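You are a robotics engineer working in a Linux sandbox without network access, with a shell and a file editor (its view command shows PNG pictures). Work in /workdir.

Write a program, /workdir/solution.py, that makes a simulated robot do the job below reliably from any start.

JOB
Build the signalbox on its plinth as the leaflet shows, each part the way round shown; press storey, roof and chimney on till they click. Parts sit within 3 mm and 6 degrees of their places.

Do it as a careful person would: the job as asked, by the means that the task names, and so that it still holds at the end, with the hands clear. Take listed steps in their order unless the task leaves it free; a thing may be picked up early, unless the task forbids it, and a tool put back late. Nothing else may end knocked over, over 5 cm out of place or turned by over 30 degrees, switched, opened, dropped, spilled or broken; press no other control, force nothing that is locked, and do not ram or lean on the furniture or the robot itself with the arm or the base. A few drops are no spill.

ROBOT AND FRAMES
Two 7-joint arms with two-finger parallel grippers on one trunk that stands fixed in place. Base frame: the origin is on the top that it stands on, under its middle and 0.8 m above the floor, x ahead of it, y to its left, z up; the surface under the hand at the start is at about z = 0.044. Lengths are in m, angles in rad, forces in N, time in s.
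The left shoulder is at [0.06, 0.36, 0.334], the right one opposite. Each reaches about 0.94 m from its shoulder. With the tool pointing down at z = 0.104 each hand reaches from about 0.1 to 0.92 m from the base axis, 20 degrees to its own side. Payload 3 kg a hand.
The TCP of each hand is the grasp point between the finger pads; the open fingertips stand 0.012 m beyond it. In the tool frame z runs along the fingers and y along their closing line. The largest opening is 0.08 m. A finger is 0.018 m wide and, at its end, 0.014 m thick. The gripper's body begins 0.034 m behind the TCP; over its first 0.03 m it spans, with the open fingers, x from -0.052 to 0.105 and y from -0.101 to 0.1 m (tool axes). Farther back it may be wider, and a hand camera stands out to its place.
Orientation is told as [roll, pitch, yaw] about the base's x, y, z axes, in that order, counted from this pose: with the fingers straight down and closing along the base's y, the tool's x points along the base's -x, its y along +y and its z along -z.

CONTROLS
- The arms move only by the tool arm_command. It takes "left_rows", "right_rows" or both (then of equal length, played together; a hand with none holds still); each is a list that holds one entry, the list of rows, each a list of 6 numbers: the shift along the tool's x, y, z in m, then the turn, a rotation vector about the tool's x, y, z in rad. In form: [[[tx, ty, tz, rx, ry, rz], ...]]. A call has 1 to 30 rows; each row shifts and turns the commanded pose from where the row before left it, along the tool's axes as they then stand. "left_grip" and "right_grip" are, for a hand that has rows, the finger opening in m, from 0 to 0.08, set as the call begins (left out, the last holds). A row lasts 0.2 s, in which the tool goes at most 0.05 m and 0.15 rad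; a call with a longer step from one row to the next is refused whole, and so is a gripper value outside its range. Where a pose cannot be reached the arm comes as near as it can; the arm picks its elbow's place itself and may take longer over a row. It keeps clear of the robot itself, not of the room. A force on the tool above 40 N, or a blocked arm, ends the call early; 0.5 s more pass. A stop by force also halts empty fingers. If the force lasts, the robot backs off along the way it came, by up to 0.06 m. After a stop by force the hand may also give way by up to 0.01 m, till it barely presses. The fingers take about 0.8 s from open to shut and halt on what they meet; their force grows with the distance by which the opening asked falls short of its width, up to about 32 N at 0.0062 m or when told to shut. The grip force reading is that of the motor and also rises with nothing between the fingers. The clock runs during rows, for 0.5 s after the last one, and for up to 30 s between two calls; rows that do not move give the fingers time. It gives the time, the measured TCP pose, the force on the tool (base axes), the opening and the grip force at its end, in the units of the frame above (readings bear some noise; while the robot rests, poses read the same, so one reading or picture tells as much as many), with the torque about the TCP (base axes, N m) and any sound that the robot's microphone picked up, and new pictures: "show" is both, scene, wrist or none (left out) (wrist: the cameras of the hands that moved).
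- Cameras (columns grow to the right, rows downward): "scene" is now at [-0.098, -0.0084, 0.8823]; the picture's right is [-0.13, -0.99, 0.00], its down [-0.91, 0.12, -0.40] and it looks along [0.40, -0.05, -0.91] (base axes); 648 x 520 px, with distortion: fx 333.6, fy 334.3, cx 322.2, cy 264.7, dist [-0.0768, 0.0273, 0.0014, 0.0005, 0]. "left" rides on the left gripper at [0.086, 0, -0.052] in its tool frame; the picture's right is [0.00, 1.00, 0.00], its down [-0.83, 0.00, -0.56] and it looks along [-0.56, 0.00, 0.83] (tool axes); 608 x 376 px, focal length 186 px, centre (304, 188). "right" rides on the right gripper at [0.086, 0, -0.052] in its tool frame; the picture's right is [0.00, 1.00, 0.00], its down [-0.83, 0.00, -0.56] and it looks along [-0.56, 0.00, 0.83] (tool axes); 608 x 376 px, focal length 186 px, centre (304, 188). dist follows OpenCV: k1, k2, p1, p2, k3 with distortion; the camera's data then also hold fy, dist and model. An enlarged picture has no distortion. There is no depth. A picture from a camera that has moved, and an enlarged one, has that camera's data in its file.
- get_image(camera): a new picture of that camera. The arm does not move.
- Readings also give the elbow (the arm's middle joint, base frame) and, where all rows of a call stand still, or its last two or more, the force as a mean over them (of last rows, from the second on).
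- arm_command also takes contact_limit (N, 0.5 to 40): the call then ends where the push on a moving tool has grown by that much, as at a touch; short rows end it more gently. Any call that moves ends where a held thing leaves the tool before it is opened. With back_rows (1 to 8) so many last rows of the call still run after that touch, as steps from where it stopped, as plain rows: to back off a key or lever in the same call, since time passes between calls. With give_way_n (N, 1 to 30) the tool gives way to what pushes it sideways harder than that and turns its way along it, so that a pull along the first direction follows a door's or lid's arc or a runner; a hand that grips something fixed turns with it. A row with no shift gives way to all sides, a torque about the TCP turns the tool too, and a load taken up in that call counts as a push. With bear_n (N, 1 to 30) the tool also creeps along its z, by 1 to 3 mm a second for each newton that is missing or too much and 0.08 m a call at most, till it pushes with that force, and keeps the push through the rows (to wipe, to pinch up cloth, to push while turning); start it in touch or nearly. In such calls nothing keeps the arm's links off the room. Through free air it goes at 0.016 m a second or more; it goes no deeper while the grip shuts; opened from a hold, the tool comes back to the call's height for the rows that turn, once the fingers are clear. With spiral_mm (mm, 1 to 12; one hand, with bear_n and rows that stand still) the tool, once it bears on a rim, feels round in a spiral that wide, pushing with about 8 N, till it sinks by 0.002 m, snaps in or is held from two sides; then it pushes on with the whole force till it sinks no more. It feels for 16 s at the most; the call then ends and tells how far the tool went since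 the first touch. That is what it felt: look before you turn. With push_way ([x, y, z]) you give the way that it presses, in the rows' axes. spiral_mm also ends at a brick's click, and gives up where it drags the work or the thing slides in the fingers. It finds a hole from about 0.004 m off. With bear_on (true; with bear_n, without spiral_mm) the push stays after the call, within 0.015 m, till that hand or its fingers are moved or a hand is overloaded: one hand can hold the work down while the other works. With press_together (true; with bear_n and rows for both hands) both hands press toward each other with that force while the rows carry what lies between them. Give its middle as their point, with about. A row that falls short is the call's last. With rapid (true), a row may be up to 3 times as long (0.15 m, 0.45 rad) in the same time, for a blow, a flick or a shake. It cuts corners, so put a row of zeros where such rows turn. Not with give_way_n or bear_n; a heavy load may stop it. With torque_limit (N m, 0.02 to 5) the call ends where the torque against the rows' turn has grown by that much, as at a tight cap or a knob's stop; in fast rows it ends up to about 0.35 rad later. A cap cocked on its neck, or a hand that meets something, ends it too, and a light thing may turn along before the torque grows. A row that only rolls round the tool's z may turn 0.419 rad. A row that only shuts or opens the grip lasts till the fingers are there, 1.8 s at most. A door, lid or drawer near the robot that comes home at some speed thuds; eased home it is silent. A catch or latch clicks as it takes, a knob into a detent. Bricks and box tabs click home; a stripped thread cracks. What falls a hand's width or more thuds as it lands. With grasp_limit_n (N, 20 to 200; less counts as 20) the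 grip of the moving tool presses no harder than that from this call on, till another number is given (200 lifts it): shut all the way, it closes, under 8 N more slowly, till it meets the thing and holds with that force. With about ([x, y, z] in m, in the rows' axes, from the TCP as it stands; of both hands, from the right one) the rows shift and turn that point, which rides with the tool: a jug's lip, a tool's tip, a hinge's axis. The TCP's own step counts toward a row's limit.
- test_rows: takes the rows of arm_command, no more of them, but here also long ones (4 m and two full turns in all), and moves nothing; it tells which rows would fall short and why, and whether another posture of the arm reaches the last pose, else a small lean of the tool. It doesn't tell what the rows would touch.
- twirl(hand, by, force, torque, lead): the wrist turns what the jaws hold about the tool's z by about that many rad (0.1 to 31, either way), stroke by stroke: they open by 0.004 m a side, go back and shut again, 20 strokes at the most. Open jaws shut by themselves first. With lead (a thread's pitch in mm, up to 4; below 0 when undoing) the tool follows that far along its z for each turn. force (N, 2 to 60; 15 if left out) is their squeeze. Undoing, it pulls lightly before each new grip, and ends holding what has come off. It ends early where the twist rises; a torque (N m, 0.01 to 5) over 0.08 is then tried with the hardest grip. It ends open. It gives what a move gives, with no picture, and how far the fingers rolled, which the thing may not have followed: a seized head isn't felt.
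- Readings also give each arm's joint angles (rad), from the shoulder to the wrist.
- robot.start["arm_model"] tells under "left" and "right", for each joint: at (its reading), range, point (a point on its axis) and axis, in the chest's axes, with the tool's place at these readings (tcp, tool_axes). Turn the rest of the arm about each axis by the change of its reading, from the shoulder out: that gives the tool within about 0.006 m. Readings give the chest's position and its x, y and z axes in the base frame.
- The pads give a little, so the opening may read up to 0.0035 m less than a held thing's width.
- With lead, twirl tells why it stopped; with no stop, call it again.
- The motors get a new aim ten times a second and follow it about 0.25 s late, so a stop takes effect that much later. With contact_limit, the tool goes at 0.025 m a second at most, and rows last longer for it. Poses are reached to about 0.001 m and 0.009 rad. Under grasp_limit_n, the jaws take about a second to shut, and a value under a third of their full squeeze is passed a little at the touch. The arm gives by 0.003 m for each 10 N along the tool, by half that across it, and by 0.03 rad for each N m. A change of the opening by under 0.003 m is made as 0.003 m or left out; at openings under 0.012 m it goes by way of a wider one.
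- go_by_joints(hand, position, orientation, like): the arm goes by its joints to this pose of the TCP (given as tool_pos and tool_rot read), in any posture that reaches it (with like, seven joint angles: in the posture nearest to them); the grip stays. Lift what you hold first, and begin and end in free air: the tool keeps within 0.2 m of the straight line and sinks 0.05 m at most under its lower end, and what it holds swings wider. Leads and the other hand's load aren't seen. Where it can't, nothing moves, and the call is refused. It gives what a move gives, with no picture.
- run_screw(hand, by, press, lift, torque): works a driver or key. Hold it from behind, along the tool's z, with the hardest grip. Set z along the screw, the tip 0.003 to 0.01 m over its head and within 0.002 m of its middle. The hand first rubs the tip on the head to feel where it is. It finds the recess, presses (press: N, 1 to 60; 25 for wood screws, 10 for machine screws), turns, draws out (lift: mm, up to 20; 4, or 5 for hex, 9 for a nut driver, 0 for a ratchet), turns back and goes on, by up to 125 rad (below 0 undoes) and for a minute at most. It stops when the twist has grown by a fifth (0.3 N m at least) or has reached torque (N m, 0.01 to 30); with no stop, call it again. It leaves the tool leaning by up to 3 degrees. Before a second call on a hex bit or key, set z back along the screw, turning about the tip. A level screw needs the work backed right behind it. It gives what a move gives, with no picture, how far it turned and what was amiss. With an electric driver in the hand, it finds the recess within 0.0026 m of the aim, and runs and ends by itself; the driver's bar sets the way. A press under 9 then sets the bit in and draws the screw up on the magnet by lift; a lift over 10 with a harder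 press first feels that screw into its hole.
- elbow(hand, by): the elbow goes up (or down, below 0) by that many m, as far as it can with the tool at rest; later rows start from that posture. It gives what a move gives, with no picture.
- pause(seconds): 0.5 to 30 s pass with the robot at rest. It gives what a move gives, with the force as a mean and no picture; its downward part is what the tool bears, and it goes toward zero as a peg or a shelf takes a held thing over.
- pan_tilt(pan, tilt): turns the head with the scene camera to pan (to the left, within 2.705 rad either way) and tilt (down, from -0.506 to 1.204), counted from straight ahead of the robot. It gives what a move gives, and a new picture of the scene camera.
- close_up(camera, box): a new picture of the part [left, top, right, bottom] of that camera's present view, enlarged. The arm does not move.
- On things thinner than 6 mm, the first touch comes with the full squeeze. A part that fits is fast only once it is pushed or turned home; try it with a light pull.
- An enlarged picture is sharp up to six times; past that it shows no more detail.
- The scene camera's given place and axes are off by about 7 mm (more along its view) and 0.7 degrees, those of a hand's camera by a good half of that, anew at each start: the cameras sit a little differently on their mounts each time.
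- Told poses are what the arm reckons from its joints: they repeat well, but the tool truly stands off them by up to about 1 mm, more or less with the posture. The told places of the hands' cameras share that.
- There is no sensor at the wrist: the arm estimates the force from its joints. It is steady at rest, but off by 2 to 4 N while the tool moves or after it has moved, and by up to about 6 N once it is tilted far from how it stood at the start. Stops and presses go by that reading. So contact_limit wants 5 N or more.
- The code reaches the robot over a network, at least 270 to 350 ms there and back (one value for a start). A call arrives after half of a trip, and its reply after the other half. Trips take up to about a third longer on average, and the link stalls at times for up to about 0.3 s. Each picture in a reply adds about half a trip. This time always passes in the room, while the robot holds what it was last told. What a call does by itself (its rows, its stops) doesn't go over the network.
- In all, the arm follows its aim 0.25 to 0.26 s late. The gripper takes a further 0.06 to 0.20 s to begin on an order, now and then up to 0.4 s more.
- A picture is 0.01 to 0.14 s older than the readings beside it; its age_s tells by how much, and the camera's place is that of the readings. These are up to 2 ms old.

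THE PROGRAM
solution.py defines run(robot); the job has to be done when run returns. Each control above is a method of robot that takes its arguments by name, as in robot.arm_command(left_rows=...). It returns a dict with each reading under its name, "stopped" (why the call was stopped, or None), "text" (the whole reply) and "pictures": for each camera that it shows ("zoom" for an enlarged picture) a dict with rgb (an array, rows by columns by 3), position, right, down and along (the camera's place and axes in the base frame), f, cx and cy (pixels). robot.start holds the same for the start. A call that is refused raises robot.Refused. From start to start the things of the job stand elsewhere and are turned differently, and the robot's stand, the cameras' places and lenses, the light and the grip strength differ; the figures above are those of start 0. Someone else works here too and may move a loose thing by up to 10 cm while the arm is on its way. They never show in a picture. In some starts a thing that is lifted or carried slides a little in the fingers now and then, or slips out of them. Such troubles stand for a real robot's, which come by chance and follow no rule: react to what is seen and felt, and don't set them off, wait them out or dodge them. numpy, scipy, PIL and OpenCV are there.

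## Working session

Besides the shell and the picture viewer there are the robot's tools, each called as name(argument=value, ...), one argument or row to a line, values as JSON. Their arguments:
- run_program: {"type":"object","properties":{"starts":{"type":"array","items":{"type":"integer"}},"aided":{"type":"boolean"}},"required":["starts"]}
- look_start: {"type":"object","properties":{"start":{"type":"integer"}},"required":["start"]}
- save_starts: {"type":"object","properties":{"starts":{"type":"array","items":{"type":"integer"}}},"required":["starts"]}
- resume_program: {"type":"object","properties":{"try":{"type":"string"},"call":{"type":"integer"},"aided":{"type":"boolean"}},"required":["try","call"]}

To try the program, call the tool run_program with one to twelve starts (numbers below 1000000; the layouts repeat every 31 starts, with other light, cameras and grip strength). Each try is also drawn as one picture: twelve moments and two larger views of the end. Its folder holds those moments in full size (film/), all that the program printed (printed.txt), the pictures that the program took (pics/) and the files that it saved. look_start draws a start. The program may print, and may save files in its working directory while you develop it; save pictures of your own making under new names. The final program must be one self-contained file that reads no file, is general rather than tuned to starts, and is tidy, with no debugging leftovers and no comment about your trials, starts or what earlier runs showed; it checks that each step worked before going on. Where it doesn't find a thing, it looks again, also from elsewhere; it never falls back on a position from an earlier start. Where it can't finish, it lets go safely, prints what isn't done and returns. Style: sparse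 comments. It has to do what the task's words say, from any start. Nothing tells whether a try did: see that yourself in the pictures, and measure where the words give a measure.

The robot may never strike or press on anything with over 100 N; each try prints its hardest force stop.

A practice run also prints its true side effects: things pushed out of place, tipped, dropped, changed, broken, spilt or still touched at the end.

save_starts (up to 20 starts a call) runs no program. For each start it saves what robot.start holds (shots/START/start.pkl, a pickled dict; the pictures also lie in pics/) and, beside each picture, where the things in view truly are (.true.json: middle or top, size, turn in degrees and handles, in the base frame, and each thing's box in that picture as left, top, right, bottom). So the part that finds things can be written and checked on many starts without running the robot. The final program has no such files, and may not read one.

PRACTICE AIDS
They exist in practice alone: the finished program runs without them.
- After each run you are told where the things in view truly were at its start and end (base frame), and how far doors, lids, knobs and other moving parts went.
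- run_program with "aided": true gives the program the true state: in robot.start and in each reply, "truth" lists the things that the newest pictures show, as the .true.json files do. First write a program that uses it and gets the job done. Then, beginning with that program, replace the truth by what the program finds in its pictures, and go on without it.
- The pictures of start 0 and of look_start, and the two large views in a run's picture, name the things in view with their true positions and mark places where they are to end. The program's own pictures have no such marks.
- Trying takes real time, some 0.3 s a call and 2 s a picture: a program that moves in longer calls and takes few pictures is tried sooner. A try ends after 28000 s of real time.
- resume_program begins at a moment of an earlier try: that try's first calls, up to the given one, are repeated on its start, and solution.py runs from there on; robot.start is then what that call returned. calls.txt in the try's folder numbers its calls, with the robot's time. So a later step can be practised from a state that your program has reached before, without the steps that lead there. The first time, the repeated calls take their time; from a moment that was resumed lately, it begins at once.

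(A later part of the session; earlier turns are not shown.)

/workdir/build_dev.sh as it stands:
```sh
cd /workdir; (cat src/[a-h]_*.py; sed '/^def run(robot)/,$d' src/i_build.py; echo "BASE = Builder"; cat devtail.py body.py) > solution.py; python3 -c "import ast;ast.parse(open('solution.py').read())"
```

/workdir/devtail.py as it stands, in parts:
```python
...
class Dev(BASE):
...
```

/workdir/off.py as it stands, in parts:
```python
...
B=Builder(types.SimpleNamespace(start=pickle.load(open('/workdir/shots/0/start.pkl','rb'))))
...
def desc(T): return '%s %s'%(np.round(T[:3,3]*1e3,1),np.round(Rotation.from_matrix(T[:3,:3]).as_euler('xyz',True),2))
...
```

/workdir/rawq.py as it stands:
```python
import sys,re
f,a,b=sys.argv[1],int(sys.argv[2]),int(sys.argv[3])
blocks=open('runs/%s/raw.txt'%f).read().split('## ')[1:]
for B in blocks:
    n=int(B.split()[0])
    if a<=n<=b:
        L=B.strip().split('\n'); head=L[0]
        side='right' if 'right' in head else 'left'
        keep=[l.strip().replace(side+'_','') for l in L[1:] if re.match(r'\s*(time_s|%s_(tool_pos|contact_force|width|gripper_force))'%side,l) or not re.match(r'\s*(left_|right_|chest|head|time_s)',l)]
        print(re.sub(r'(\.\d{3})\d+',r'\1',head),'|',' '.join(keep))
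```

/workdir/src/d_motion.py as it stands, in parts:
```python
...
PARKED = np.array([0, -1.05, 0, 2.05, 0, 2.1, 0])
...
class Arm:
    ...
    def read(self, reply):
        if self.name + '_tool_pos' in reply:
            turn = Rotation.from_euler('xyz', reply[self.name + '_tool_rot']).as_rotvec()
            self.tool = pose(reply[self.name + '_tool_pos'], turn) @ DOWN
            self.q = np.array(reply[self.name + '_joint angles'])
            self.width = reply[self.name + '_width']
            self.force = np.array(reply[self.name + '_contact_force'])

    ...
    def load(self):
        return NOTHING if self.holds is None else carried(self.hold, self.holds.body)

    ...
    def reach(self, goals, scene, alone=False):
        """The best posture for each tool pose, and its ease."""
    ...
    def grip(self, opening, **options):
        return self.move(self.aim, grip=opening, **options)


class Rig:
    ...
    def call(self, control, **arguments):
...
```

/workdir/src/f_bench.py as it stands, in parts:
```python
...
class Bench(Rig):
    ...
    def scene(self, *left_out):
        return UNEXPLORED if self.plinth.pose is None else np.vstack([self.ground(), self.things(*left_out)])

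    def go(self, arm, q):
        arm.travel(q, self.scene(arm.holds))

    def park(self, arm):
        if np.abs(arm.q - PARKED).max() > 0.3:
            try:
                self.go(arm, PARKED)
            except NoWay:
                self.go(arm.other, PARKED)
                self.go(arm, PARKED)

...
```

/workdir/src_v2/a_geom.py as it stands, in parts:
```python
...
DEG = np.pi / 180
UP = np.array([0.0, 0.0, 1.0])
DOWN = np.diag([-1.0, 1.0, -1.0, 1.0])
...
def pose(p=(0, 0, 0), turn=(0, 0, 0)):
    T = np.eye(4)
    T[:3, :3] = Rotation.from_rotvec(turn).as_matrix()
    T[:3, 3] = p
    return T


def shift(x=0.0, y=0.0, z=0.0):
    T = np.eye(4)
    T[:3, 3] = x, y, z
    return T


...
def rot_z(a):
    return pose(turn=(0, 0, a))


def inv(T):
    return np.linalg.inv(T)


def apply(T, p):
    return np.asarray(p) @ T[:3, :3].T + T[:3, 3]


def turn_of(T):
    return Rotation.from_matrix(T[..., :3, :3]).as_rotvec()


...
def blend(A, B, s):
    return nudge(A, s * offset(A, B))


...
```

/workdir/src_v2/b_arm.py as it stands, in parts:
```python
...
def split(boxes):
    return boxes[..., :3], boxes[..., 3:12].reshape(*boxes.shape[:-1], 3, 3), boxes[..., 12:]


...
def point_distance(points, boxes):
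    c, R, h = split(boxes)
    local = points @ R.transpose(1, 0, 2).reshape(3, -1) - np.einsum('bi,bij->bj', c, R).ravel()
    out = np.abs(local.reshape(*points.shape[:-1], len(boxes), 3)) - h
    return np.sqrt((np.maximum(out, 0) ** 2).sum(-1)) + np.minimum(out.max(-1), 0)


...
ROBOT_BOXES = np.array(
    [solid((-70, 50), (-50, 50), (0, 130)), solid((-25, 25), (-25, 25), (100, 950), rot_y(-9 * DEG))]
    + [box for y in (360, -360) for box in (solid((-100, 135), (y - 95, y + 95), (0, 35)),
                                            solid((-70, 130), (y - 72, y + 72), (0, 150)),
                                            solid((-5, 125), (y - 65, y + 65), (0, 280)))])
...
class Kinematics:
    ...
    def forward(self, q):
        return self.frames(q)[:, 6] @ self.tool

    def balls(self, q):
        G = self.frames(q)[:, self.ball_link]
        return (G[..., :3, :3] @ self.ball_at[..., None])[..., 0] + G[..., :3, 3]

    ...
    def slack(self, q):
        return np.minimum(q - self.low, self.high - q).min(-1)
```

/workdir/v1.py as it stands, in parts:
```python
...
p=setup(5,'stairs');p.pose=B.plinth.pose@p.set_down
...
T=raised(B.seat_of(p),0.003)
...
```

View /workdir/v/a.png

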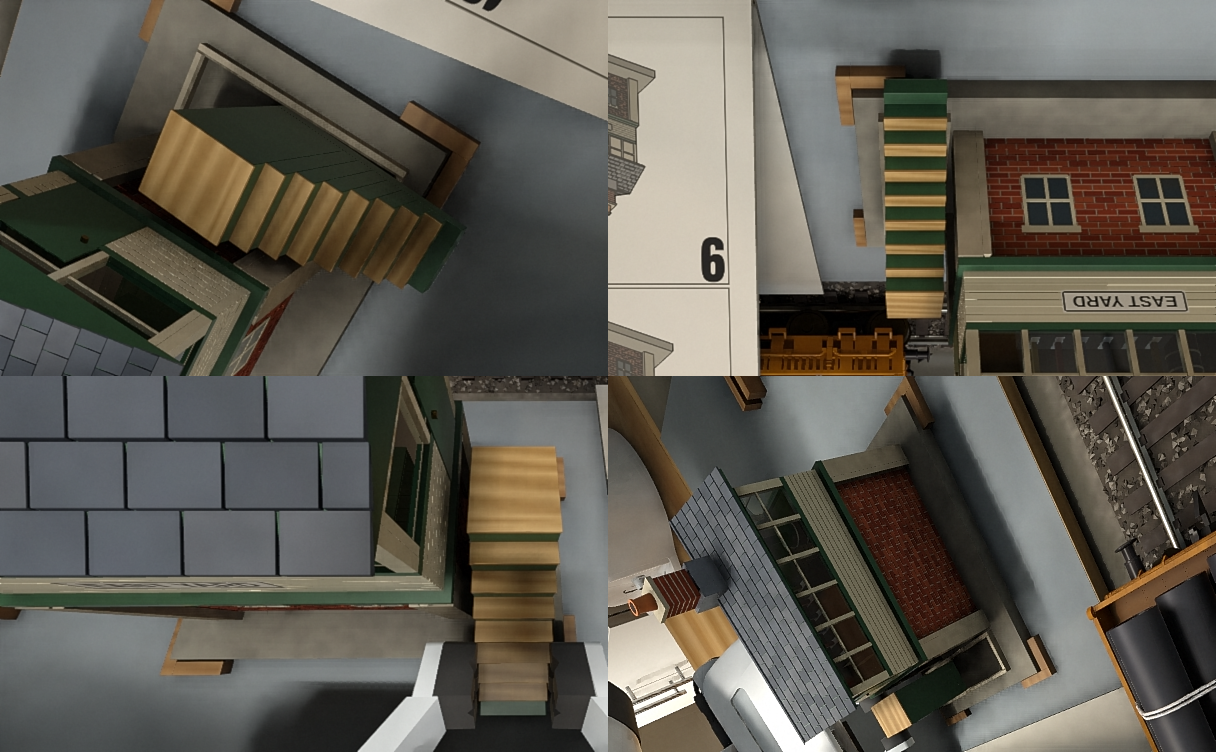

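```bash
cd /workdir && tail -22 runs/018_start40/solution.py | cut -c1-260; sed -n 515,520p runs/020_start36/calls.txt | cut -c1-160; grep -n "^## 51[4-7] " runs/020_start36/raw.txt | cut -c1-160
```

```text
    def save(s): pickle.dump(s.log, open('log.pkl', 'wb')); pickle.dump(s.moves, open('moves.pkl', 'wb'))
def run(robot):
    d = Dev(robot); L, R = d.arms
    C = shift(0.27, 0, 0.33)
    for name, a, b in (('face to face', rot_x(-90*DEG), rot_x(90*DEG)), ('right angle', rot_x(-45*DEG), rot_x(45*DEG)), ('right angle crossed', rot_x(-45*DEG) @ rot_z(90*DEG), rot_x(45*DEG)),
                       ('120 crossed', rot_x(-60*DEG), rot_x(60*DEG) @ rot_z(-90*DEG))):
        try:
            TL, TR = C @ a @ DOWN, C @ b @ DOWN
            d.park(R); d.park(L)
            for arm, T in ((L, TL), (R, TR @ shift(z=-0.16))):
                arm.grip(0.014)
                q, e = arm.reach([T], d.scene()); d.go(arm, q[0])
            print(name, e)
            print(' ', robot.test_rows(right_rows=[[[0, 0, 0.006, 0, 0, 0]] * 28])['text'][:400])
            k = 0.16
            while k > 0.0:
                k -= 0.01
                if separation(carried((TR @ shift(z=-k))[None], hand_boxes(0.014)), carried(TL, hand_boxes(0.014)))[0] < 0.004: k += 0.01; break
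            s = R.move(TR @ shift(z=-k), step=0.008, contact_limit=10)
            print('  back', round(k, 3), s, np.round(offset(TR @ shift(z=-k), R.tool) * 1e3, 1), np.round(offset(TL, L.tool) * 1e3, 1), R.margins(R.q, d.scene()) * 1e3)
            R.move(TR @ shift(z=-0.16))
        except Exception: print(traceback.format_exc()[-300:])
515 1205.6 s arm_command
516 1207.1 s arm_command
517 1209.0 s arm_command
518 1212.9 s go_by_joints
519 1215.2 s go_by_joints
520 1217.5 s go_by_joints
8009:## 514 arm_command {'right_rows': 7, 'contact_limit': 7} 
8030:## 515 arm_command {'right_rows': 6, 'bear_n': 7, 'push_way': [-0.8045618115965524, 0.0032362206673453597, 0.5938600998520319]} 
8053:## 516 arm_command {'right_rows': 1, 'right_grip': 0.027999999999999997} 
8076:## 517 arm_command {'right_rows': 4} 
```

```bash
cd /workdir && sed -n 101,106p runs/020_start38/notes.txt | cut -c1-200; python3 rawq.py 020_start38 217 223 | cut -c1-420; sed -n 92,97p runs/020_start41/notes.txt | cut -c1-200;  python3 rawq.py 020_start41 211 214 | cut -c1-420
```

```text
[203 441s p62] ===== floor
[213 472s p64] examine floor 0.7 [0.83 0.82] [0.29 0.28]
[213 472s p64] found floor [234.4 327.4  13.8] [  -0.1    0.2 -116.5] off truth [ 0.4 -0.7 -0.3] [0.98 0.99]
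[213 472s p64] grasp right 0.62 way 0 merit 0.7 onward 0.95 seat [-14.6  -9.   24.5] [  0. -15.   0.]
[223 497s p64] TROUBLE the right arm did not get through
[231 517s p66] examine floor 0.69 [0.82 0.81] [0.29 0.28]
217 go_by_joints {'hand': 'left', 'position': [0.201, 0.360, 0.636]}  | time_s: 484.5 tool_pos: [0.2015, 0.3598, 0.6364] contact_force: [2.1, 1.8, -0.6] width: 0.0136 gripper_force: 0.0
218 arm_command {'right_rows': 1, 'right_grip': 0.028}  | time_s: 485.9 tool_pos: [0.202, -0.3602, 0.6363] contact_force: [0.5, 0.0, -0.3] width: 0.0275 gripper_force: 0.0 right joints allow a turn about the tool's z of: [4.712, -6.283]
219 go_by_joints {'hand': 'right', 'position': [0.475, 0.001, 0.502]}  | time_s: 489.0 tool_pos: [0.476, 0.0023, 0.5026] contact_force: [2.0, -1.2, 0.0] width: 0.0275 gripper_force: 0.0
220 go_by_joints {'hand': 'right', 'position': [0.410, 0.230, 0.302]}  | time_s: 491.3 tool_pos: [0.4105, 0.231, 0.3022] contact_force: [-1.7, -0.3, -1.4] width: 0.0275 gripper_force: 0.1
221 go_by_joints {'hand': 'right', 'position': [0.330, 0.308, 0.186]}  | time_s: 493.4 tool_pos: [0.3307, 0.3085, 0.1857] contact_force: [1.1, 1.1, 1.3] width: 0.0275 gripper_force: 0.1
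222 go_by_joints {'hand': 'right', 'position': [0.284, 0.334, 0.125]}  | time_s: 495.0 tool_pos: [0.284, 0.3343, 0.1245] contact_force: [2.3, -0.6, 2.6] width: 0.0275 gripper_force: 0.0
223 arm_command {'right_rows': 5}  | time_s: 497.2 tool_pos: [0.244, 0.348, 0.0733] contact_force: [2.6, 0.6, -0.4] width: 0.0275 gripper_force: 0.0 right hand out of reach, approached as far as the arm can: row 5 (row 5: the arm would meet the robot's body; short by 0.014 m and 0.035 rad) right joints allow a turn about the tool's z of: [2.094, 0.0]
[203 446s p59] examine floor 0.77 [0.89 0.88] [0.34 0.32]
[203 446s p59] found floor [246.2 365.2  13.8] [   0.1    0.  -113.4] off truth [ 0.2  0.2 -0.3] [0.98 0.96]
[203 446s p59] grasp right 0.23 way 0 merit 0.79 onward 0.38 seat [-3.7 -9.  23.4] [  0.   6. 180.]
[212 468s p60] before grasp 0.85 578 [-0.53 -0.06  0.32  0.12 -0.07 -0.  ]
[214 471s p60] TROUBLE the fingers met something on the way to the floor
[222 490s p62] examine floor 0.77 [0.89 0.88] [0.34 0.33]
211 arm_command {'right_rows': 10}  | time_s: 468.4 tool_pos: [0.2448, 0.3732, 0.0683] contact_force: [-0.2, -0.5, -0.5] width: 0.0276 gripper_force: 0.1 right hand out of reach, approached as far as the arm can: row 10 (row 10: the arm would meet the robot's body; short by 0.007 m and 0.0 rad) right joints allow a turn about the tool's z of: [0.349, 0.0]
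213 arm_command {'right_rows': 8, 'contact_limit': 9}  | time_s: 470.0 tool_pos: [0.2448, 0.3732, 0.0682] contact_force: [0.0, -0.4, -0.5] width: 0.0276 gripper_force: 0.0 right hand out of reach, approached as far as the arm can: row 1 (row 1: the arm would meet the robot's body; short by 0.003 m and 0.0 rad) right joints allow a turn about the tool's z of: [0.349, 0.0]
214 arm_command {'right_rows': 1}  | time_s: 471.1 tool_pos: [0.2448, 0.3732, 0.0682] contact_force: [0.0, -0.5, -0.5] width: 0.0276 gripper_force: 0.2 right joints allow a turn about the tool's z of: [0.349, 0.0]
```

```bash
cd /workdir && cat > v2.py <<'E'
from off import *
import re,ast
rows=[]
for f in sorted(glob.glob('runs/0[12]*/raw.txt')):
    for b in open(f).read().split('## ')[1:]:
        m=re.search(r'(left|right) hand out of reach[^\n]*',b)
        if not m: continue
        h=m.group(1);g=lambda k:np.array(ast.literal_eval(re.search(k+r': (\[[^\]]*\])',b).group(1)))
        why=re.findall(r'row \d+: ([^;]*); short by ([\d.]+) m and ([\d.]+)',m.group(0))
        q=g(h+'_joint angles');o='left' if h=='right' else 'right';qo=g(o+'_joint angles')
        a=getattr(B,h);T=a.kin.forward(q)[0];w=float(re.search(h+r'_width: ([\d.]+)',b).group(1))
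        rows.append((f[5:16],int(b.split()[0]),h,q,qo,w,why))
        bl=a.kin.balls(q)[0];sz=a.kin.ball_size
        d=[(np.hypot(bl[11:,0]-.06,bl[11:,1]-y)-sz[11:]) for y in(.36,-.36)]
        print(f[5:16],b.split()[0],h[0],np.round(T[:3,3]*1e3),'z',np.round(T[:3,2],1),'x',np.round(T[:3,0],1),why[-1] if why else m.group(0)[:100])
pickle.dump(rows,open('short.pkl','wb'))
E
python3 v2.py | cut -c1-170 | head -60
```

```text
020_start36 237 l [254.  77. 252.] z [ 0.8  0.3 -0.6] x [ 0.3 -1.  -0.1] ('the arm would meet the other arm', '0.004', '0.017')
020_start36 238 l [254.  78. 252.] z [ 0.8  0.3 -0.6] x [ 0.3 -1.  -0.1] ('the arm would meet the other arm', '0.01', '0.07')
020_start36 306 r [ 234. -271.   95.] z [-0.2  0.2 -1. ] x [-0.7  0.7  0.3] ("the arm would meet the robot's body", '0.013', '0.017')
020_start36 371 l [269. 224. 465.] z [ 0.4  0.5 -0.8] x [0.8 0.4 0.5] ('the arm would meet the other arm', '0.009', '0.105')
020_start38 223 r [244. 348.  74.] z [-0.1 -0.2 -1. ] x [ 0.5  0.9 -0.2] ("the arm would meet the robot's body", '0.014', '0.035')
020_start38 240 r [246. 347.  78.] z [-0.1 -0.2 -1. ] x [-0.4 -0.9  0.3] ("the arm would meet the robot's body", '0.016', '0.017')
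020_start38 255 l [251. 334.  66.] z [-0.  -0.1 -1. ] x [ 0.5  0.8 -0.1] ("the arm would meet the robot's body", '0.007', '0.087')
020_start38 271 r [245. 348.  74.] z [-0.1 -0.2 -1. ] x [ 0.5  0.9 -0.2] ("the arm would meet the robot's body", '0.013', '0.035')
020_start38 288 r [246. 347.  77.] z [-0.1 -0.2 -1. ] x [-0.4 -0.9  0.3] ("the arm would meet the robot's body", '0.016', '0.017')
020_start38 303 l [245. 267.  97.] z [-0.1 -0.1 -1. ] x [-0.5 -0.9  0.2] ("the arm would meet the robot's body", '0.005', '0.0')
020_start38 304 l [245. 267.  97.] z [-0.1 -0.1 -1. ] x [-0.5 -0.9  0.2] ("the arm would meet the robot's body", '0.007', '0.0')
020_start38 316 l [235. 321.  81.] z [-0.2  0.1 -1. ] x [-0.9  0.4  0.3] ("the arm would meet the robot's body", '0.008', '0.0')
020_start39 248 l [ 263. -335.   94.] z [ 0.  -0.2 -1. ] x [ 0.1 -1.   0.2] ("the arm would meet the robot's body", '0.003', '0.017')
020_start41 211 r [245. 373.  69.] z [-0.  -0.1 -1. ] x [-0.4 -0.9  0.1] ("the arm would meet the robot's body", '0.007', '0.0')
020_start41 213 r [245. 373.  69.] z [-0.  -0.1 -1. ] x [-0.4 -0.9  0.1] ("the arm would meet the robot's body", '0.003', '0.0')
020_start41 228 l [248. 368.  49.] z [-0.  -0.1 -1. ] x [ 0.4  0.9 -0.1] ("the arm would meet the robot's body", '0.004', '0.0')
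020_start41 246 r [245. 373.  67.] z [-0.  -0.1 -1. ] x [ 0.4  0.9 -0.1] ("the arm would meet the robot's body", '0.006', '0.017')
020_start41 248 r [246. 373.  67.] z [-0.  -0.1 -1. ] x [ 0.4  0.9 -0.1] ("the arm would meet the robot's body", '0.004', '0.0')
020_start41 249 r [246. 373.  67.] z [-0.  -0.1 -1. ] x [ 0.4  0.9 -0.1] ("the arm would meet the robot's body", '0.006', '0.017')
020_start41 263 l [249. 369.  60.] z [-0.  -0.1 -1. ] x [-0.4 -0.9  0.1] ("the arm would meet the robot's body", '0.004', '0.0')
020_start41 287 l [248. 361.  77.] z [-0.1  0.1 -1. ] x [-0.9  0.4  0.1] ("the arm would meet the robot's body", '0.007', '0.035')
020_start41 288 l [248. 361.  77.] z [-0.1  0.1 -1. ] x [-0.9  0.4  0.1] ("the arm would meet the robot's body", '0.004', '0.017')
020_start41 302 r [245. 373.  66.] z [-0.  -0.1 -1. ] x [-0.4 -0.9  0.1] ("the arm would meet the robot's body", '0.005', '0.0')
020_start41 304 r [243. 373.  67.] z [-0.  -0.1 -1. ] x [-0.4 -0.9  0.1] ("the arm would meet the robot's body", '0.004', '0.0')
020_start41 305 r [243. 373.  67.] z [-0.  -0.1 -1. ] x [-0.4 -0.9  0.1] ("the arm would meet the robot's body", '0.006', '0.0')
020_start41 322 r [243. 372.  65.] z [-0.  -0.1 -1. ] x [ 0.4  0.9 -0.1] ("the arm would meet the robot's body", '0.005', '0.017')
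020_start41 324 r [244. 373.  67.] z [-0.  -0.1 -1. ] x [ 0.4  0.9 -0.1] ("the arm would meet the robot's body", '0.004', '0.0')
020_start41 325 r [245. 373.  67.] z [-0.  -0.1 -1. ] x [ 0.4  0.9 -0.1] ("the arm would meet the robot's body", '0.006', '0.017')
020_start41 340 l [247. 368.  45.] z [-0.  -0.1 -1. ] x [ 0.4  0.9 -0.1] ("the arm would meet the robot's body", '0.004', '0.0')
020_start41 354 l [247. 369.  52.] z [-0.  -0.1 -1. ] x [-0.4 -0.9  0.1] ("the arm would meet the robot's body", '0.004', '0.0')
020_start41 370 r [245. 374.  67.] z [-0.  -0.1 -1. ] x [-0.4 -0.9  0.1] ("the arm would meet the robot's body", '0.004', '0.0')
020_start41 372 r [243. 373.  65.] z [-0.  -0.1 -1. ] x [-0.4 -0.9  0.1] ("the arm would meet the robot's body", '0.004', '0.0')
020_start41 373 r [243. 373.  65.] z [-0.  -0.1 -1. ] x [-0.4 -0.9  0.1] ("the arm would meet the robot's body", '0.004', '0.0')
020_start41 404 r [241. 363.  69.] z [-0.1 -0.2 -1. ] x [ 0.4  0.9 -0.3] ("the arm would meet the robot's body", '0.007', '0.017')
020_start41 406 r [240. 362.  69.] z [-0.1 -0.2 -1. ] x [ 0.4  0.9 -0.3] ("the arm would meet the robot's body", '0.004', '0.017')
020_start41 420 l [244. 358.  79.] z [-0.1  0.1 -1. ] x [-0.9  0.5  0.1] ("the arm would meet the robot's body", '0.007', '0.035')
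020_start45 242 l [208. 260.  50.] z [-0.   0.1 -1. ] x [-0.   1.   0.1] ("the arm would meet the robot's body", '0.004', '0.0')
020_start45 300 l [ 256. -303.   55.] z [ 0.  -0.3 -1. ] x [-0.2  0.9 -0.3] ("the arm would meet the robot's body", '0.003', '0.0')
020_start45 357 r [ 225. -372.   75.] z [-0.2  0.2 -1. ] x [-0.7  0.7  0.3] ("the arm would meet the robot's body", '0.004', '0.0')
020_start45 421 l [226. 159. 435.] z [ 0.4  0.5 -0.8] x [0.2 0.8 0.6] ('the arm would meet the other arm', '0.009', '0.052')
020_start46 308 l [193. 180. 433.] z [ 0.7  0.6 -0.5] x [ 0.7 -0.5  0.5] ('the arm would meet the other arm', '0.01', '0.07')
020_start46 423 l [ 260. -377.   60.] z [ 0.  -0.3 -1. ] x [ 0.4 -0.9  0.3] ("the arm would meet the robot's body", '0.005', '0.017')
020_start51 435 l [ 190. -225.   70.] z [-0.2  0.1 -1. ] x [-0.9  0.3  0.3] ("the arm would meet the robot's body", '0.004', '0.0')
020_start51 454 l [ 191. -225.   72.] z [-0.2  0.1 -1. ] x [ 0.9 -0.3 -0.3] ("the arm would meet the robot's body", '0.004', '0.0')
020_start51 471 r [ 191. -226.   75.] z [-0.3  0.1 -1. ] x [-0.9  0.3  0.3] ("the arm would meet the robot's body", '0.004', '0.0')
020_start51 485 r [ 188. -225.   67.] z [-0.2  0.1 -1. ] x [ 0.9 -0.3 -0.3] ("the arm would meet the robot's body", '0.004', '0.0')
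```

```bash
cd /workdir && cat > v3.py <<'E'
from off import *
import re,ast
from scipy.optimize import least_squares
rows=[r for r in pickle.load(open('short.pkl','rb')) if r[6] and 'body' in r[6][-1][0]]
T=np.array([getattr(B,r[2]).kin.forward(r[3])[0] for r in rows])
seen=set()
for r,t in zip(rows,T):
    k=tuple(np.round(t[:3,3]*100))
    if k in seen: continue
    seen.add(k);y=.36*np.sign(t[1,3])
    P=apply(t,[(0,0,z) for z in(0,-.05,-.1,-.15,-.2,-.25)]+[(0,.07,-.07),(0,-.07,-.07),(.09,0,-.06)])
    print(r[0],r[1],r[2][0],np.round(np.hypot(P[:,0]-.06,P[:,1]-y)*1e3),np.round(t[2,3]*1e3),round(np.degrees(np.arctan2(abs(t[1,3])-.36,t[0,3]-.06))),r[5])
E
python3 v3.py; python3 -c "
import pickle;s=pickle.load(open('/workdir/shots/0/start.pkl','rb'));print(s.keys());print(s['arm_model'].keys(),s['arm_model']['left'])"
```

```text
020_start36 306 r [196. 199. 203. 208. 213. 219. 266. 139. 183.] 95.0 -27 0.0223
020_start38 223 r [184. 189. 195. 201. 208. 215. 255. 135. 245.] 74.0 -4 0.0275
020_start38 240 r [186. 191. 197. 203. 209. 217. 135. 258. 171.] 78.0 -4 0.0275
020_start38 255 l [193. 193. 193. 193. 193. 194. 257. 134. 246.] 66.0 -8 0.0741
020_start38 303 l [207. 206. 205. 205. 205. 205. 136. 275. 215.] 97.0 -27 0.0741
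020_start38 316 l [179. 192. 204. 217. 229. 242. 223. 193. 111.] 81.0 -13 0.0713
020_start39 248 l [205. 205. 205. 207. 209. 211. 136. 275. 214.] 94.0 -7 0.0224
020_start41 211 r [186. 188. 190. 192. 195. 197. 132. 252. 164.] 69.0 4 0.0276
020_start41 228 l [188. 190. 193. 195. 198. 200. 255. 133. 245.] 49.0 2 0.074
020_start41 263 l [189. 191. 193. 196. 198. 201. 134. 256. 169.] 60.0 3 0.074
020_start41 287 l [188. 192. 196. 200. 204. 208. 232. 176. 118.] 77.0 0 0.071
020_start41 302 r [185. 187. 190. 192. 195. 198. 132. 251. 163.] 66.0 4 0.0276
020_start41 340 l [187. 189. 192. 194. 197. 199. 254. 133. 245.] 45.0 2 0.074
020_start41 372 r [184. 186. 188. 191. 193. 196. 131. 250. 162.] 65.0 4 0.0276
020_start41 404 r [181. 186. 193. 200. 207. 215. 251. 135. 245.] 69.0 1 0.0276
020_start41 420 l [184. 188. 192. 196. 200. 204. 231. 169. 118.] 79.0 -1 0.071
020_start45 242 l [178. 182. 185. 188. 192. 195. 242. 135. 146.] 50.0 -34 0.0744
020_start45 300 l [204. 205. 208. 211. 215. 220. 275. 138. 237.] 55.0 -16 0.023
020_start45 357 r [166. 176. 187. 198. 209. 220. 228. 151. 118.] 75.0 4 0.0216
020_start46 423 l [201. 198. 196. 194. 194. 194. 135. 263. 246.] 60.0 5 0.0499
020_start51 435 l [187. 193. 200. 207. 215. 224. 259. 140. 170.] 70.0 -46 0.0321
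020_start51 485 r [186. 192. 199. 207. 214. 223. 139. 258. 248.] 67.0 -46 0.0317
dict_keys(['stopped', 'text', 'time_s', 'left_tool_pos', 'left_tool_rot', 'left_contact_force', 'left_torque', 'left_width', 'left_gripper_force', 'left_joint angles', 'left_elbow', 'right_tool_pos', 'right_tool_rot', 'right_contact_force', 'right_torque', 'right_width', 'right_gripper_force', 'right_joint angles', 'right_elbow', 'chest position', 'chest axes', 'head pan, tilt', 'pictures', 'arm_model'])
dict_keys(['left', 'right']) {'at': [0.85696, -0.58364, -0.48398, 2.55464, -0.28676, 1.13132, 0.5688], 'range': [[-2.86234, 2.86234], [-1.72788, 1.72788], [-2.86234, 2.86234], [0.10472, 3.03687], [-2.86234, 2.86234], [-0.57596, 3.12414], [-3.64774, 2.07694]], 'point': [[0.06, 0.36, 0.0], [0.06, 0.36, 0.0], [-0.054, 0.4916, 0.2637], [0.0149, 0.4707, 0.304], [0.3488, 0.2852, 0.2125], [0.3488, 0.2852, 0.2125], [0.423, 0.2377, 0.1056]], 'axis': [[0.0, 0.0, -1.0], [0.7559, 0.6547, 0.0], [0.3608, -0.4165, -0.8345], [0.4149, 0.873, -0.2564], [-0.763, 0.4873, 0.4246], [0.5381, 0.8429, -0.0003], [-0.0006, 0.0008, 1.0]], 'slides': [False, False, False, False, False, False, False], 'tcp': [0.4231, 0.2376, 0.0056], 'tool_axes': [[-1.0, -0.0005, -0.0006], [-0.0005, 1.0, -0.0008], [0.0006, -0.0008, -1.0]]}
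```

```bash
cd /workdir && cat > v4.py <<'E'
from off import *
M=[m+[f[9:16]] for f in sorted(glob.glob('runs/020*/moves.pkl')) for m in pickle.load(open(f,'rb'))]
out=[]
for h,a,b,o,w,ref,f in M:
    A=getattr(B,h);k=A.kin;Q=np.linspace(a,b,20);bl=k.balls(Q);sz=k.ball_size
    ped=min((np.linalg.norm(bl[:,7:]-np.dstack([np.full(bl[:,7:,2].shape,.06),np.full(bl[:,7:,2].shape,y),np.clip(bl[:,7:,2],0,.33)]),axis=2)-sz[7:]-.088).min() for y in(.36,-.36))
    ob=A.other.kin.balls(o)[0];d=np.linalg.norm(bl[:,2:,None]-ob,axis=3)-sz-sz[2:,None]
    own=(np.linalg.norm(bl[:,11:,None]-bl[:,None,:4],axis=3)-sz[:4]-sz[11:,None]).min()
    mast=(point_distance(bl[:,4:],ROBOT_BOXES[:2]).min(2)-sz[4:]).min()
    tr=k.forward(Q)[:,:3,3];sag=min(tr[0,2],tr[-1,2])-tr[:,2].min();bul=np.linalg.norm(tr-np.linspace(tr[0],tr[-1],20),axis=1).max()
    out.append((ref,ped,d.min(),own,mast,np.abs(b-a).max(),k.slack(b),sag,bul,tr[:,2].min()))
out=np.array(out);R=out[:,0]>0
print(len(out),R.sum())
names='ped other own mast dq slack sag bulge z'.split()
for j,n in enumerate(names,1): print(n,'ok pct',np.round(np.percentile(out[~R,j],[0,0.5,2,10,50,99,100]),3),'ref',np.round(np.percentile(out[R,j],[0,10,30,50,70,90,100]),3))
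rest=out[R&(out[:,1]>0.012)]
print(len(rest));print(np.round(rest[np.argsort(rest[:,2])][::3,1:],3))
E
python3 v4.py
```

```text
2210 280
ped ok pct [-0.004 -0.001  0.008  0.071  0.158  0.27   0.273] ref [-0.007 -0.003  0.161  0.229  0.229  0.23   0.23 ]
other ok pct [0.024 0.042 0.051 0.089 0.231 0.531 0.555] ref [0.045 0.072 0.233 0.286 0.355 0.429 0.534]
own ok pct [0.02  0.025 0.036 0.08  0.181 0.371 0.386] ref [0.023 0.093 0.202 0.24  0.24  0.24  0.387]
mast ok pct [-0.005  0.014  0.024  0.06   0.185  0.319  0.385] ref [0.009 0.11  0.198 0.215 0.218 0.218 0.292]
dq ok pct [0.006 0.015 0.067 0.201 0.811 3.747 5.447] ref [0.144 0.347 0.594 0.814 1.146 1.59  4.453]
slack ok pct [0.03  0.03  0.03  0.247 0.595 1.273 1.424] ref [0.03  0.349 0.678 0.678 0.678 0.678 0.697]
sag ok pct [0.    0.    0.    0.    0.    0.011 0.024] ref [0.    0.    0.    0.    0.    0.    0.021]
bulge ok pct [0.    0.    0.    0.002 0.015 0.113 0.12 ] ref [0.001 0.007 0.013 0.032 0.044 0.088 0.119]
z ok pct [0.035 0.051 0.058 0.076 0.203 0.653 0.944] ref [0.05  0.079 0.317 0.487 0.577 0.636 0.699]
247
[[0.084 0.045 0.074 0.048 0.178 0.21  0.    0.002 0.252]
 [0.143 0.048 0.138 0.155 0.272 0.46  0.    0.001 0.458]
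 [0.111 0.048 0.118 0.079 2.235 0.284 0.    0.062 0.402]
 [0.12  0.05  0.132 0.06  1.15  0.447 0.    0.055 0.41 ]
 [0.07  0.064 0.029 0.043 0.328 0.287 0.    0.002 0.284]
 [0.135 0.065 0.152 0.218 1.322 0.678 0.    0.096 0.232]
 [0.064 0.068 0.026 0.044 0.266 0.25  0.    0.001 0.316]
 [0.058 0.084 0.023 0.048 0.144 0.213 0.    0.001 0.345]
 [0.139 0.107 0.192 0.111 1.271 0.678 0.    0.107 0.256]
 [0.177 0.142 0.169 0.147 2.388 0.678 0.    0.077 0.262]
 [0.155 0.154 0.165 0.218 1.326 0.678 0.    0.106 0.312]
 [0.165 0.17  0.18  0.218 0.586 0.678 0.    0.021 0.494]
 [0.156 0.195 0.137 0.009 0.515 0.035 0.    0.01  0.078]
 [0.23  0.202 0.23  0.137 0.813 0.678 0.    0.048 0.368]
 [0.229 0.211 0.24  0.218 0.741 0.678 0.    0.044 0.492]
 [0.229 0.214 0.24  0.218 0.371 0.678 0.    0.011 0.592]
 [0.151 0.221 0.154 0.218 1.145 0.678 0.    0.058 0.329]
 [0.229 0.226 0.24  0.216 1.339 0.678 0.    0.09  0.501]
 [0.229 0.231 0.24  0.214 1.208 0.678 0.    0.044 0.602]
 [0.23  0.233 0.24  0.218 1.164 0.678 0.    0.046 0.635]
 [0.23  0.234 0.24  0.212 1.213 0.678 0.    0.042 0.596]
 [0.229 0.234 0.24  0.217 1.342 0.678 0.    0.089 0.503]
 [0.229 0.236 0.24  0.215 1.206 0.678 0.    0.044 0.602]
 [0.109 0.242 0.137 0.128 1.4   0.678 0.    0.117 0.17 ]
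 [0.131 0.249 0.129 0.143 1.831 0.678 0.    0.103 0.271]
 [0.229 0.253 0.24  0.217 1.12  0.678 0.    0.087 0.512]
 [0.104 0.257 0.07  0.198 1.925 0.678 0.    0.076 0.3  ]
 [0.226 0.262 0.229 0.173 0.85  0.678 0.    0.038 0.447]
 [0.052 0.265 0.061 0.04  1.228 0.324 0.    0.018 0.057]
 [0.23  0.266 0.24  0.202 0.591 0.678 0.    0.032 0.505]
 [0.23  0.267 0.24  0.218 0.732 0.678 0.    0.055 0.534]
 [0.229 0.27  0.24  0.217 1.134 0.678 0.    0.037 0.561]
 [0.229 0.271 0.24  0.214 1.084 0.678 0.    0.072 0.315]
 [0.229 0.276 0.24  0.218 1.279 0.678 0.    0.097 0.319]
 [0.23  0.279 0.24  0.212 0.604 0.678 0.    0.011 0.637]
 [0.23  0.282 0.24  0.213 0.602 0.678 0.    0.011 0.637]
 [0.23  0.283 0.24  0.213 0.604 0.678 0.    0.011 0.637]
 [0.226 0.284 0.206 0.177 0.607 0.678 0.    0.036 0.436]
 [0.229 0.286 0.24  0.218 1.117 0.678 0.    0.037 0.546]
 [0.229 0.289 0.24  0.215 0.6   0.678 0.    0.011 0.637]
 [0.229 0.295 0.24  0.218 1.117 0.678 0.    0.064 0.441]
 [0.229 0.297 0.24  0.217 0.628 0.678 0.    0.009 0.637]
 [0.217 0.298 0.238 0.218 1.861 0.678 0.    0.096 0.353]
 [0.229 0.298 0.24  0.217 0.634 0.678 0.    0.009 0.637]
 [0.229 0.3   0.24  0.218 0.903 0.678 0.    0.034 0.577]
 [0.207 0.308 0.2   0.21  0.628 0.678 0.    0.037 0.436]
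 [0.229 0.317 0.24  0.218 0.451 0.678 0.    0.008 0.637]
 [0.083 0.322 0.088 0.199 1.356 0.678 0.    0.067 0.333]
 [0.229 0.324 0.24  0.218 0.9   0.678 0.    0.038 0.575]
 [0.229 0.329 0.24  0.218 0.6   0.678 0.    0.008 0.628]
 [0.229 0.332 0.24  0.218 1.4   0.678 0.    0.043 0.596]
 [0.23  0.335 0.24  0.218 0.84  0.678 0.    0.052 0.45 ]
 [0.229 0.341 0.24  0.2   1.496 0.678 0.    0.045 0.525]
 [0.229 0.344 0.24  0.218 1.126 0.678 0.    0.038 0.586]
 [0.23  0.348 0.24  0.218 0.929 0.678 0.    0.027 0.535]
 [0.187 0.352 0.174 0.217 1.406 0.629 0.    0.056 0.637]
 [0.229 0.356 0.24  0.21  0.572 0.678 0.    0.009 0.636]
 [0.229 0.36  0.24  0.218 0.45  0.678 0.    0.009 0.636]
 [0.229 0.366 0.24  0.216 0.514 0.678 0.    0.011 0.637]
 [0.23  0.372 0.24  0.217 0.52  0.678 0.    0.009 0.603]
 [0.229 0.376 0.24  0.215 0.559 0.678 0.    0.009 0.631]
 [0.229 0.378 0.24  0.218 0.703 0.678 0.    0.01  0.637]
 [0.188 0.38  0.178 0.173 0.712 0.678 0.    0.031 0.408]
 [0.229 0.383 0.24  0.218 0.552 0.678 0.    0.019 0.568]
 [0.229 0.385 0.24  0.218 0.556 0.678 0.    0.021 0.628]
 [0.128 0.387 0.126 0.247 0.808 0.438 0.    0.016 0.131]
 [0.188 0.388 0.176 0.131 1.052 0.678 0.    0.024 0.46 ]
 [0.177 0.39  0.176 0.218 0.918 0.678 0.    0.033 0.469]
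 [0.23  0.392 0.238 0.199 1.986 0.678 0.    0.108 0.179]
 [0.229 0.395 0.24  0.218 0.681 0.678 0.    0.022 0.625]
 [0.229 0.4   0.24  0.211 0.525 0.678 0.    0.011 0.634]
 [0.229 0.415 0.24  0.217 0.322 0.678 0.    0.006 0.617]
 [0.23  0.423 0.24  0.218 0.421 0.678 0.    0.01  0.628]
 [0.229 0.428 0.24  0.218 0.555 0.678 0.    0.009 0.637]
 [0.229 0.428 0.24  0.218 0.404 0.678 0.    0.011 0.619]
 [0.229 0.432 0.24  0.218 0.712 0.678 0.    0.045 0.488]
 [0.23  0.434 0.24  0.218 0.934 0.678 0.    0.028 0.526]
 [0.229 0.439 0.24  0.218 0.597 0.678 0.    0.013 0.622]
 [0.18  0.45  0.19  0.218 0.627 0.678 0.    0.035 0.431]
 [0.162 0.453 0.18  0.218 1.136 0.678 0.    0.1   0.183]
 [0.179 0.467 0.185 0.218 0.656 0.678 0.    0.038 0.43 ]
 [0.15  0.47  0.155 0.205 0.324 0.678 0.    0.016 0.483]
 [0.081 0.534 0.117 0.292 0.304 0.507 0.    0.011 0.095]]
```

```bash
cd /workdir && cat > body.py <<'E'
def run(robot):
    import re
    d = Dev(robot); L, R = d.arms
    for arm in (R, L):
        T = arm.kin.forward(PARKED)[0]
        try: robot.go_by_joints(hand=arm.name, position=T[:3, 3].tolist(), orientation=Rotation.from_matrix((T @ DOWN)[:3, :3]).as_euler('xyz').tolist(), like=PARKED.tolist())
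        except robot.Refused as e: print(desc(T @ DOWN), str(e)[:400])
    d.call('pause', seconds=0.5)
    for a in d.arms: a.aim = a.tool.copy()
    d.park(R); d.park(L)
    rng = np.random.default_rng(1); out = []
    for opening in (0.03, 0.08):
      R.grip(opening)
      for base in (0, 90, -90, 180):
        T0 = shift(0.38, 0.2, 0.2) @ rot_z(base * DEG) @ DOWN
        q, e = R.reach([T0], d.scene(), True)
        try: d.go(R, q[0])
        except Trouble as e: print(e); continue
        for k in range(40):
            az = rng.uniform(-60, 10) * DEG; z = rng.choice([0.02, 0.04, 0.08, 0.15]); way = np.array([np.cos(az), np.sin(az), 0])
            turn = pose(turn=np.cross(UP, way) * rng.uniform(-0.1, 0.7)) @ rot_z(base * DEG + rng.uniform(-45, 45) * DEG) @ DOWN
            A = shift(*(np.array([0.06, 0.36, z]) + 0.25 * way)) @ turn; Bq = shift(*(-0.15 * way)) @ A
            track = [R.aim, A] + [blend(A, Bq, s / 25) for s in range(1, 26)]
            rows = [np.r_[D[:3, 3], turn_of(D)].tolist() for D in (inv(a) @ b for a, b in zip(track, track[1:]))]
            t = robot.test_rows(right_rows=[rows])['text']
            out.append((opening, np.array(track[1:]), t))
    print(out[0][2][:900]); pickle.dump(out, open('probe.pkl', 'wb'))
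E
sh build_dev.sh
```

```text
(no output)
```

run_program(
  starts=[40],
  aided=true,
)

```text
start 40: the program ran to its end; ended at 281 s after 369 calls; force stops 0; side effects: none; picture: runs/021_start40/film.png
truly, at the start (base frame, m): long blind wall middle [0.497, 0.26, 0.044], turned -90.0 degrees; short blind wall middle [0.407, 0.26, 0.044], turned -90.0 degrees; door wall middle [0.362, 0.26, 0.044], turned -90.0 degrees; window wall middle [0.452, 0.26, 0.044], turned -90.0 degrees; plank floor middle [0.231, 0.315, 0.023], turned -140.0 degrees; lever frame middle [0.263, -0.05, 0.034], turned -154.0 degrees; black model heater middle [0.257, -0.31, 0.036], turned -90.0 degrees; green staircase middle [0.277, 0.143, 0.046], turned 122.0 degrees; glazed storey middle [0.174, -0.11, 0.028], turned -89.0 degrees; slate roof middle [0.164, 0.125, 0.025], turned -179.0 degrees; brick chimney middle [0.315, -0.432, 0.022], turned -169.0 degrees; digger stick middle [0.628, -0.412, 0.229], turned to -0.0 degrees (shut 0.0, open 28.0); stick push rod middle [0.655, -0.417, 0.261], turned to 0.0 degrees (shut 0.0, open 80.0); servo horn middle [0.626, -0.425, 0.238], turned to -0.0 degrees (shut 0.0, open 80.0); bucket rocker middle [0.603, -0.405, 0.184], turned to -0.0 degrees (shut 0.0, open 80.0); servo push rod middle [0.612, -0.422, 0.214], turned to 0.0 degrees (shut 0.0, open 80.0)
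truly, at the end (base frame, m): long blind wall middle [0.497, 0.26, 0.044], turned -90.0 degrees; short blind wall middle [0.407, 0.26, 0.044], turned -90.0 degrees; door wall middle [0.362, 0.26, 0.044], turned -90.0 degrees; window wall middle [0.452, 0.26, 0.044], turned -90.0 degrees; plank floor middle [0.231, 0.315, 0.023], turned -140.0 degrees; lever frame middle [0.263, -0.05, 0.034], turned -154.0 degrees; black model heater middle [0.257, -0.31, 0.036], turned -90.0 degrees; green staircase middle [0.277, 0.143, 0.046], turned 122.0 degrees; glazed storey middle [0.174, -0.11, 0.028], turned -89.0 degrees; slate roof middle [0.164, 0.125, 0.025], turned -179.0 degrees; brick chimney middle [0.315, -0.432, 0.022], turned -169.0 degrees; stone plinth middle [0.429, 0.068, 0.049], turned -90.0 degrees; signalbox kit board middle [0.367, -0.07, 0.015], turned -90.0 degrees; yellow wagon fourth wheelset middle [0.594, -0.009, 0.024], turned to -0.0 degrees (shut 0.0, open 360.0); tied bundle of pipes middle [0.577, -0.117, 0.072], turned -90.0 degrees; pipe with the small wire loop middle [0.613, -0.105, 0.071], turned -90.0 degrees
truly, parts that move: digger stick turns from 0 (shut) to 28 (open) degrees: -0 at the start, -0 to -0 on the way, -0 at the end; stick push rod turns from 0 (shut) to 80 (open) degrees: 0 at the start, 0 to 0 on the way, 0 at the end; servo horn turns from 0 (shut) to 80 (open) degrees: -0 at the start, -0 to -0 on the way, -0 at the end; bucket rocker turns from 0 (shut) to 80 (open) degrees: -0 at the start, -0 to -0 on the way, -0 at the end; servo push rod turns from 0 (shut) to 80 (open) degrees: 0 at the start, 0 to 0 on the way, 0 at the end; yellow wagon fourth wheelset turns from 0 (shut) to 360 (open) degrees: -0 at the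 start, -0 to -0 on the way, -0 at the end
[ 201.8 -360.   636.4] [-0.  -2.4  0. ] it found no way there; nothing moved
[201.9 360.  636.4] [-0.  -2.4  0. ] it found no way there; nothing moved
right hand would fall short: row 17, 18, 19, 20, 21, 22, 23, 24, 25, 26 (row 17: the arm would meet the other arm; short by 0.005 m and 0.0 rad; no clear posture reaches the last pose from here)
```

```bash
cd /workdir && cat > v5.py <<'E'
from off import *
import re,collections
P=pickle.load(open('runs/021_start40/probe.pkl','rb'));D=[]
for op,tr,t in P:
    m=re.search(r'\(row (\d+): ([^;]*); short by ([\d.]+) m and ([\d.]+)',t)
    if m and int(m.group(1))>2:
        k=int(m.group(1))-1;T=blend(tr[k],tr[k-1],float(m.group(3))/0.006)
        D.append((op,T,m.group(2),float(m.group(4))))
print(len(P),collections.Counter(d[2] for d in D))
for why in ("the arm would meet the robot's body","the arm would meet the other arm"):
    S=[d for d in D if d[2]==why];T=np.array([d[1] for d in S]);k=B.right.kin
    loc=apply(inv(k.tool),k.ball_at[k.arm_balls-3:k.arm_balls-1]);loc=np.vstack([loc,apply(inv(k.tool),k.ball_at[k.arm_balls:])]);sz=np.r_[.05,.05,k.ball_size[k.arm_balls:]]
    W=np.array([apply(t,loc) for t in T]);dist=np.linalg.norm(W-np.dstack([W[...,0]*0+.06,W[...,0]*0+.36,np.clip(W[...,2],0,.33)]),axis=2)-sz
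    print(why,len(S))
    for j in range(len(loc)):
        w=dist.argmin(1)==j
        if w.any(): print('  ',np.round(loc[j]*1e3),w.sum(),np.round(np.percentile(dist[w,j],[0,10,50,90,100])*1e3),'z',np.round(np.percentile(W[w,j,2],[0,50,100])*1e3))
pickle.dump(D,open('probeD.pkl','wb'))
E
python3 v5.py
```

```text
320 Counter({"the arm would meet the robot's body": 207, 'the arm would meet the other arm': 74})
the arm would meet the robot's body 207
   [  -0.   -0. -135.] 4 [ 98.  99. 102. 102. 102.] z [175. 195. 215.]
   [ -0.  -0. -70.] 4 [ 75.  84. 105. 107. 108.] z [110. 148. 219.]
   [  0.  70. -75.] 58 [ 54.  69.  91.  99. 104.] z [ 90. 122. 245.]
   [  0. -70. -75.] 56 [ 55.  72.  91.  98. 107.] z [ 91. 127. 247.]
   [ 90.  -0. -65.] 46 [46. 86. 95. 99. 99.] z [ 84. 122. 251.]
   [ 0. 40. -8.] 18 [ 82.  89.  94. 100. 106.] z [ 31.  55. 164.]
   [  0. -40.  -8.] 21 [ 70.  81.  90. 100. 108.] z [ 32.  92. 179.]
the arm would meet the other arm 74
   [  -0.   -0. -135.] 2 [74. 77. 86. 96. 98.] z [175. 230. 285.]
   [ -0.  -0. -70.] 6 [ 71.  79.  90. 113. 116.] z [107. 214. 219.]
   [  0.  70. -75.] 31 [ 51.  53.  61.  91. 100.] z [113. 225. 250.]
   [  0. -70. -75.] 21 [ 49.  50.  59.  87. 108.] z [105. 231. 246.]
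   [ 90.  -0. -65.] 7 [43. 44. 59. 96. 98.] z [ 87. 171. 252.]
   [ 0. 40. -8.] 2 [ 95.  96. 100. 103. 104.] z [55. 73. 91.]
   [  0. -40.  -8.] 5 [64. 73. 93. 95. 95.] z [ 50. 163. 177.]
```

```bash
cd /workdir && cat > v6.py <<'E'
from off import *
from scipy.optimize import least_squares
D=[d for d in pickle.load(open('probeD.pkl','rb')) if 'body' in d[2]]
T=[d[1] for d in D];W=[d[0] for d in D]
for r in pickle.load(open('short.pkl','rb')):
    if r[6] and 'body' in r[6][-1][0]:
        t=getattr(B,r[2]).kin.forward(r[3])[0]
        if t[1,3]<0: t=np.diag([1,-1,1,1])@t@np.diag([1,-1,1,1])
        T.append(t);W.append(r[5])
T=np.array(T);W=np.array(W)
def hand(p):
    return np.array([(0,p[0],p[1]),(0,-p[0],p[1]),(p[3],0,p[4]),(0,.04,-.008),(0,-.04,-.008),(0,0,-.135),(0,0,-.07)]),np.array([.048,.048,p[5],p[2],p[2],p[6],.055])
def res(p,nb):
    loc,sz=hand(p[:7]);P=np.einsum('nij,kj->nki',T[:,:3,:3],loc)+T[:,None,:3,3]
    S=p[7:].reshape(nb,4)
    return (np.linalg.norm(P[:,:,None]-S[:,:3],axis=3)-sz[:,None]-S[:,3]).min((1,2))
for nb in (1,2,3,4):
  best=None
  for rep in range(8):
    p0=np.r_[.07,-.075,.03,.09,-.065,.028,.06,np.ravel([(.05+rng.normal()*.02,.36+rng.normal()*.02,z+rng.normal()*.02,.09) for z in np.linspace(.05,.2,nb)])]
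    s=least_squares(lambda p:np.r_[res(p,nb),0.15*(p[:7]-p0[:7])],p0,loss='soft_l1',f_scale=.002)
    if best is None or s.cost<best.cost: best=s
  print(nb,np.round(best.x[:7]*1e3),np.round(best.x[7:].reshape(nb,4)*1e3).tolist(),np.round(np.percentile(res(best.x,nb),[0,5,25,50,75,95,100])*1e3,1))
E
python3 v6.py
```

```text
1 [ 77. -53.  51.  95. -63.  38.  60.] [[62.0, 355.0, 103.0, 80.0]] [-23.6  -6.   -1.8  -0.2   2.6  12.7  23.2]
2 [ 79. -50.  44.  91. -73.  44. 101.] [[62.0, 356.0, 75.0, 78.0], [62.0, 356.0, 127.0, 77.0]] [-19.3  -7.4  -1.2   0.    1.4   5.7  15.2]
3 [ 79. -50.  43.  91. -72.  44. 101.] [[62.0, 355.0, 74.0, 78.0], [-60.0, 331.0, 259.0, 125.0], [61.0, 356.0, 126.0, 78.0]] [-19.3  -6.9  -1.2  -0.    1.5   5.9  15.2]
4 [ 78. -53.  41.  91. -74.  43.  99.] [[55.0, 359.0, 60.0, 85.0], [64.0, 355.0, 102.0, 76.0], [-35.0, 339.0, 268.0, 87.0], [62.0, 355.0, 130.0, 78.0]] [-18.8  -7.2  -1.2   0.2   1.1   5.8  14.8]
```

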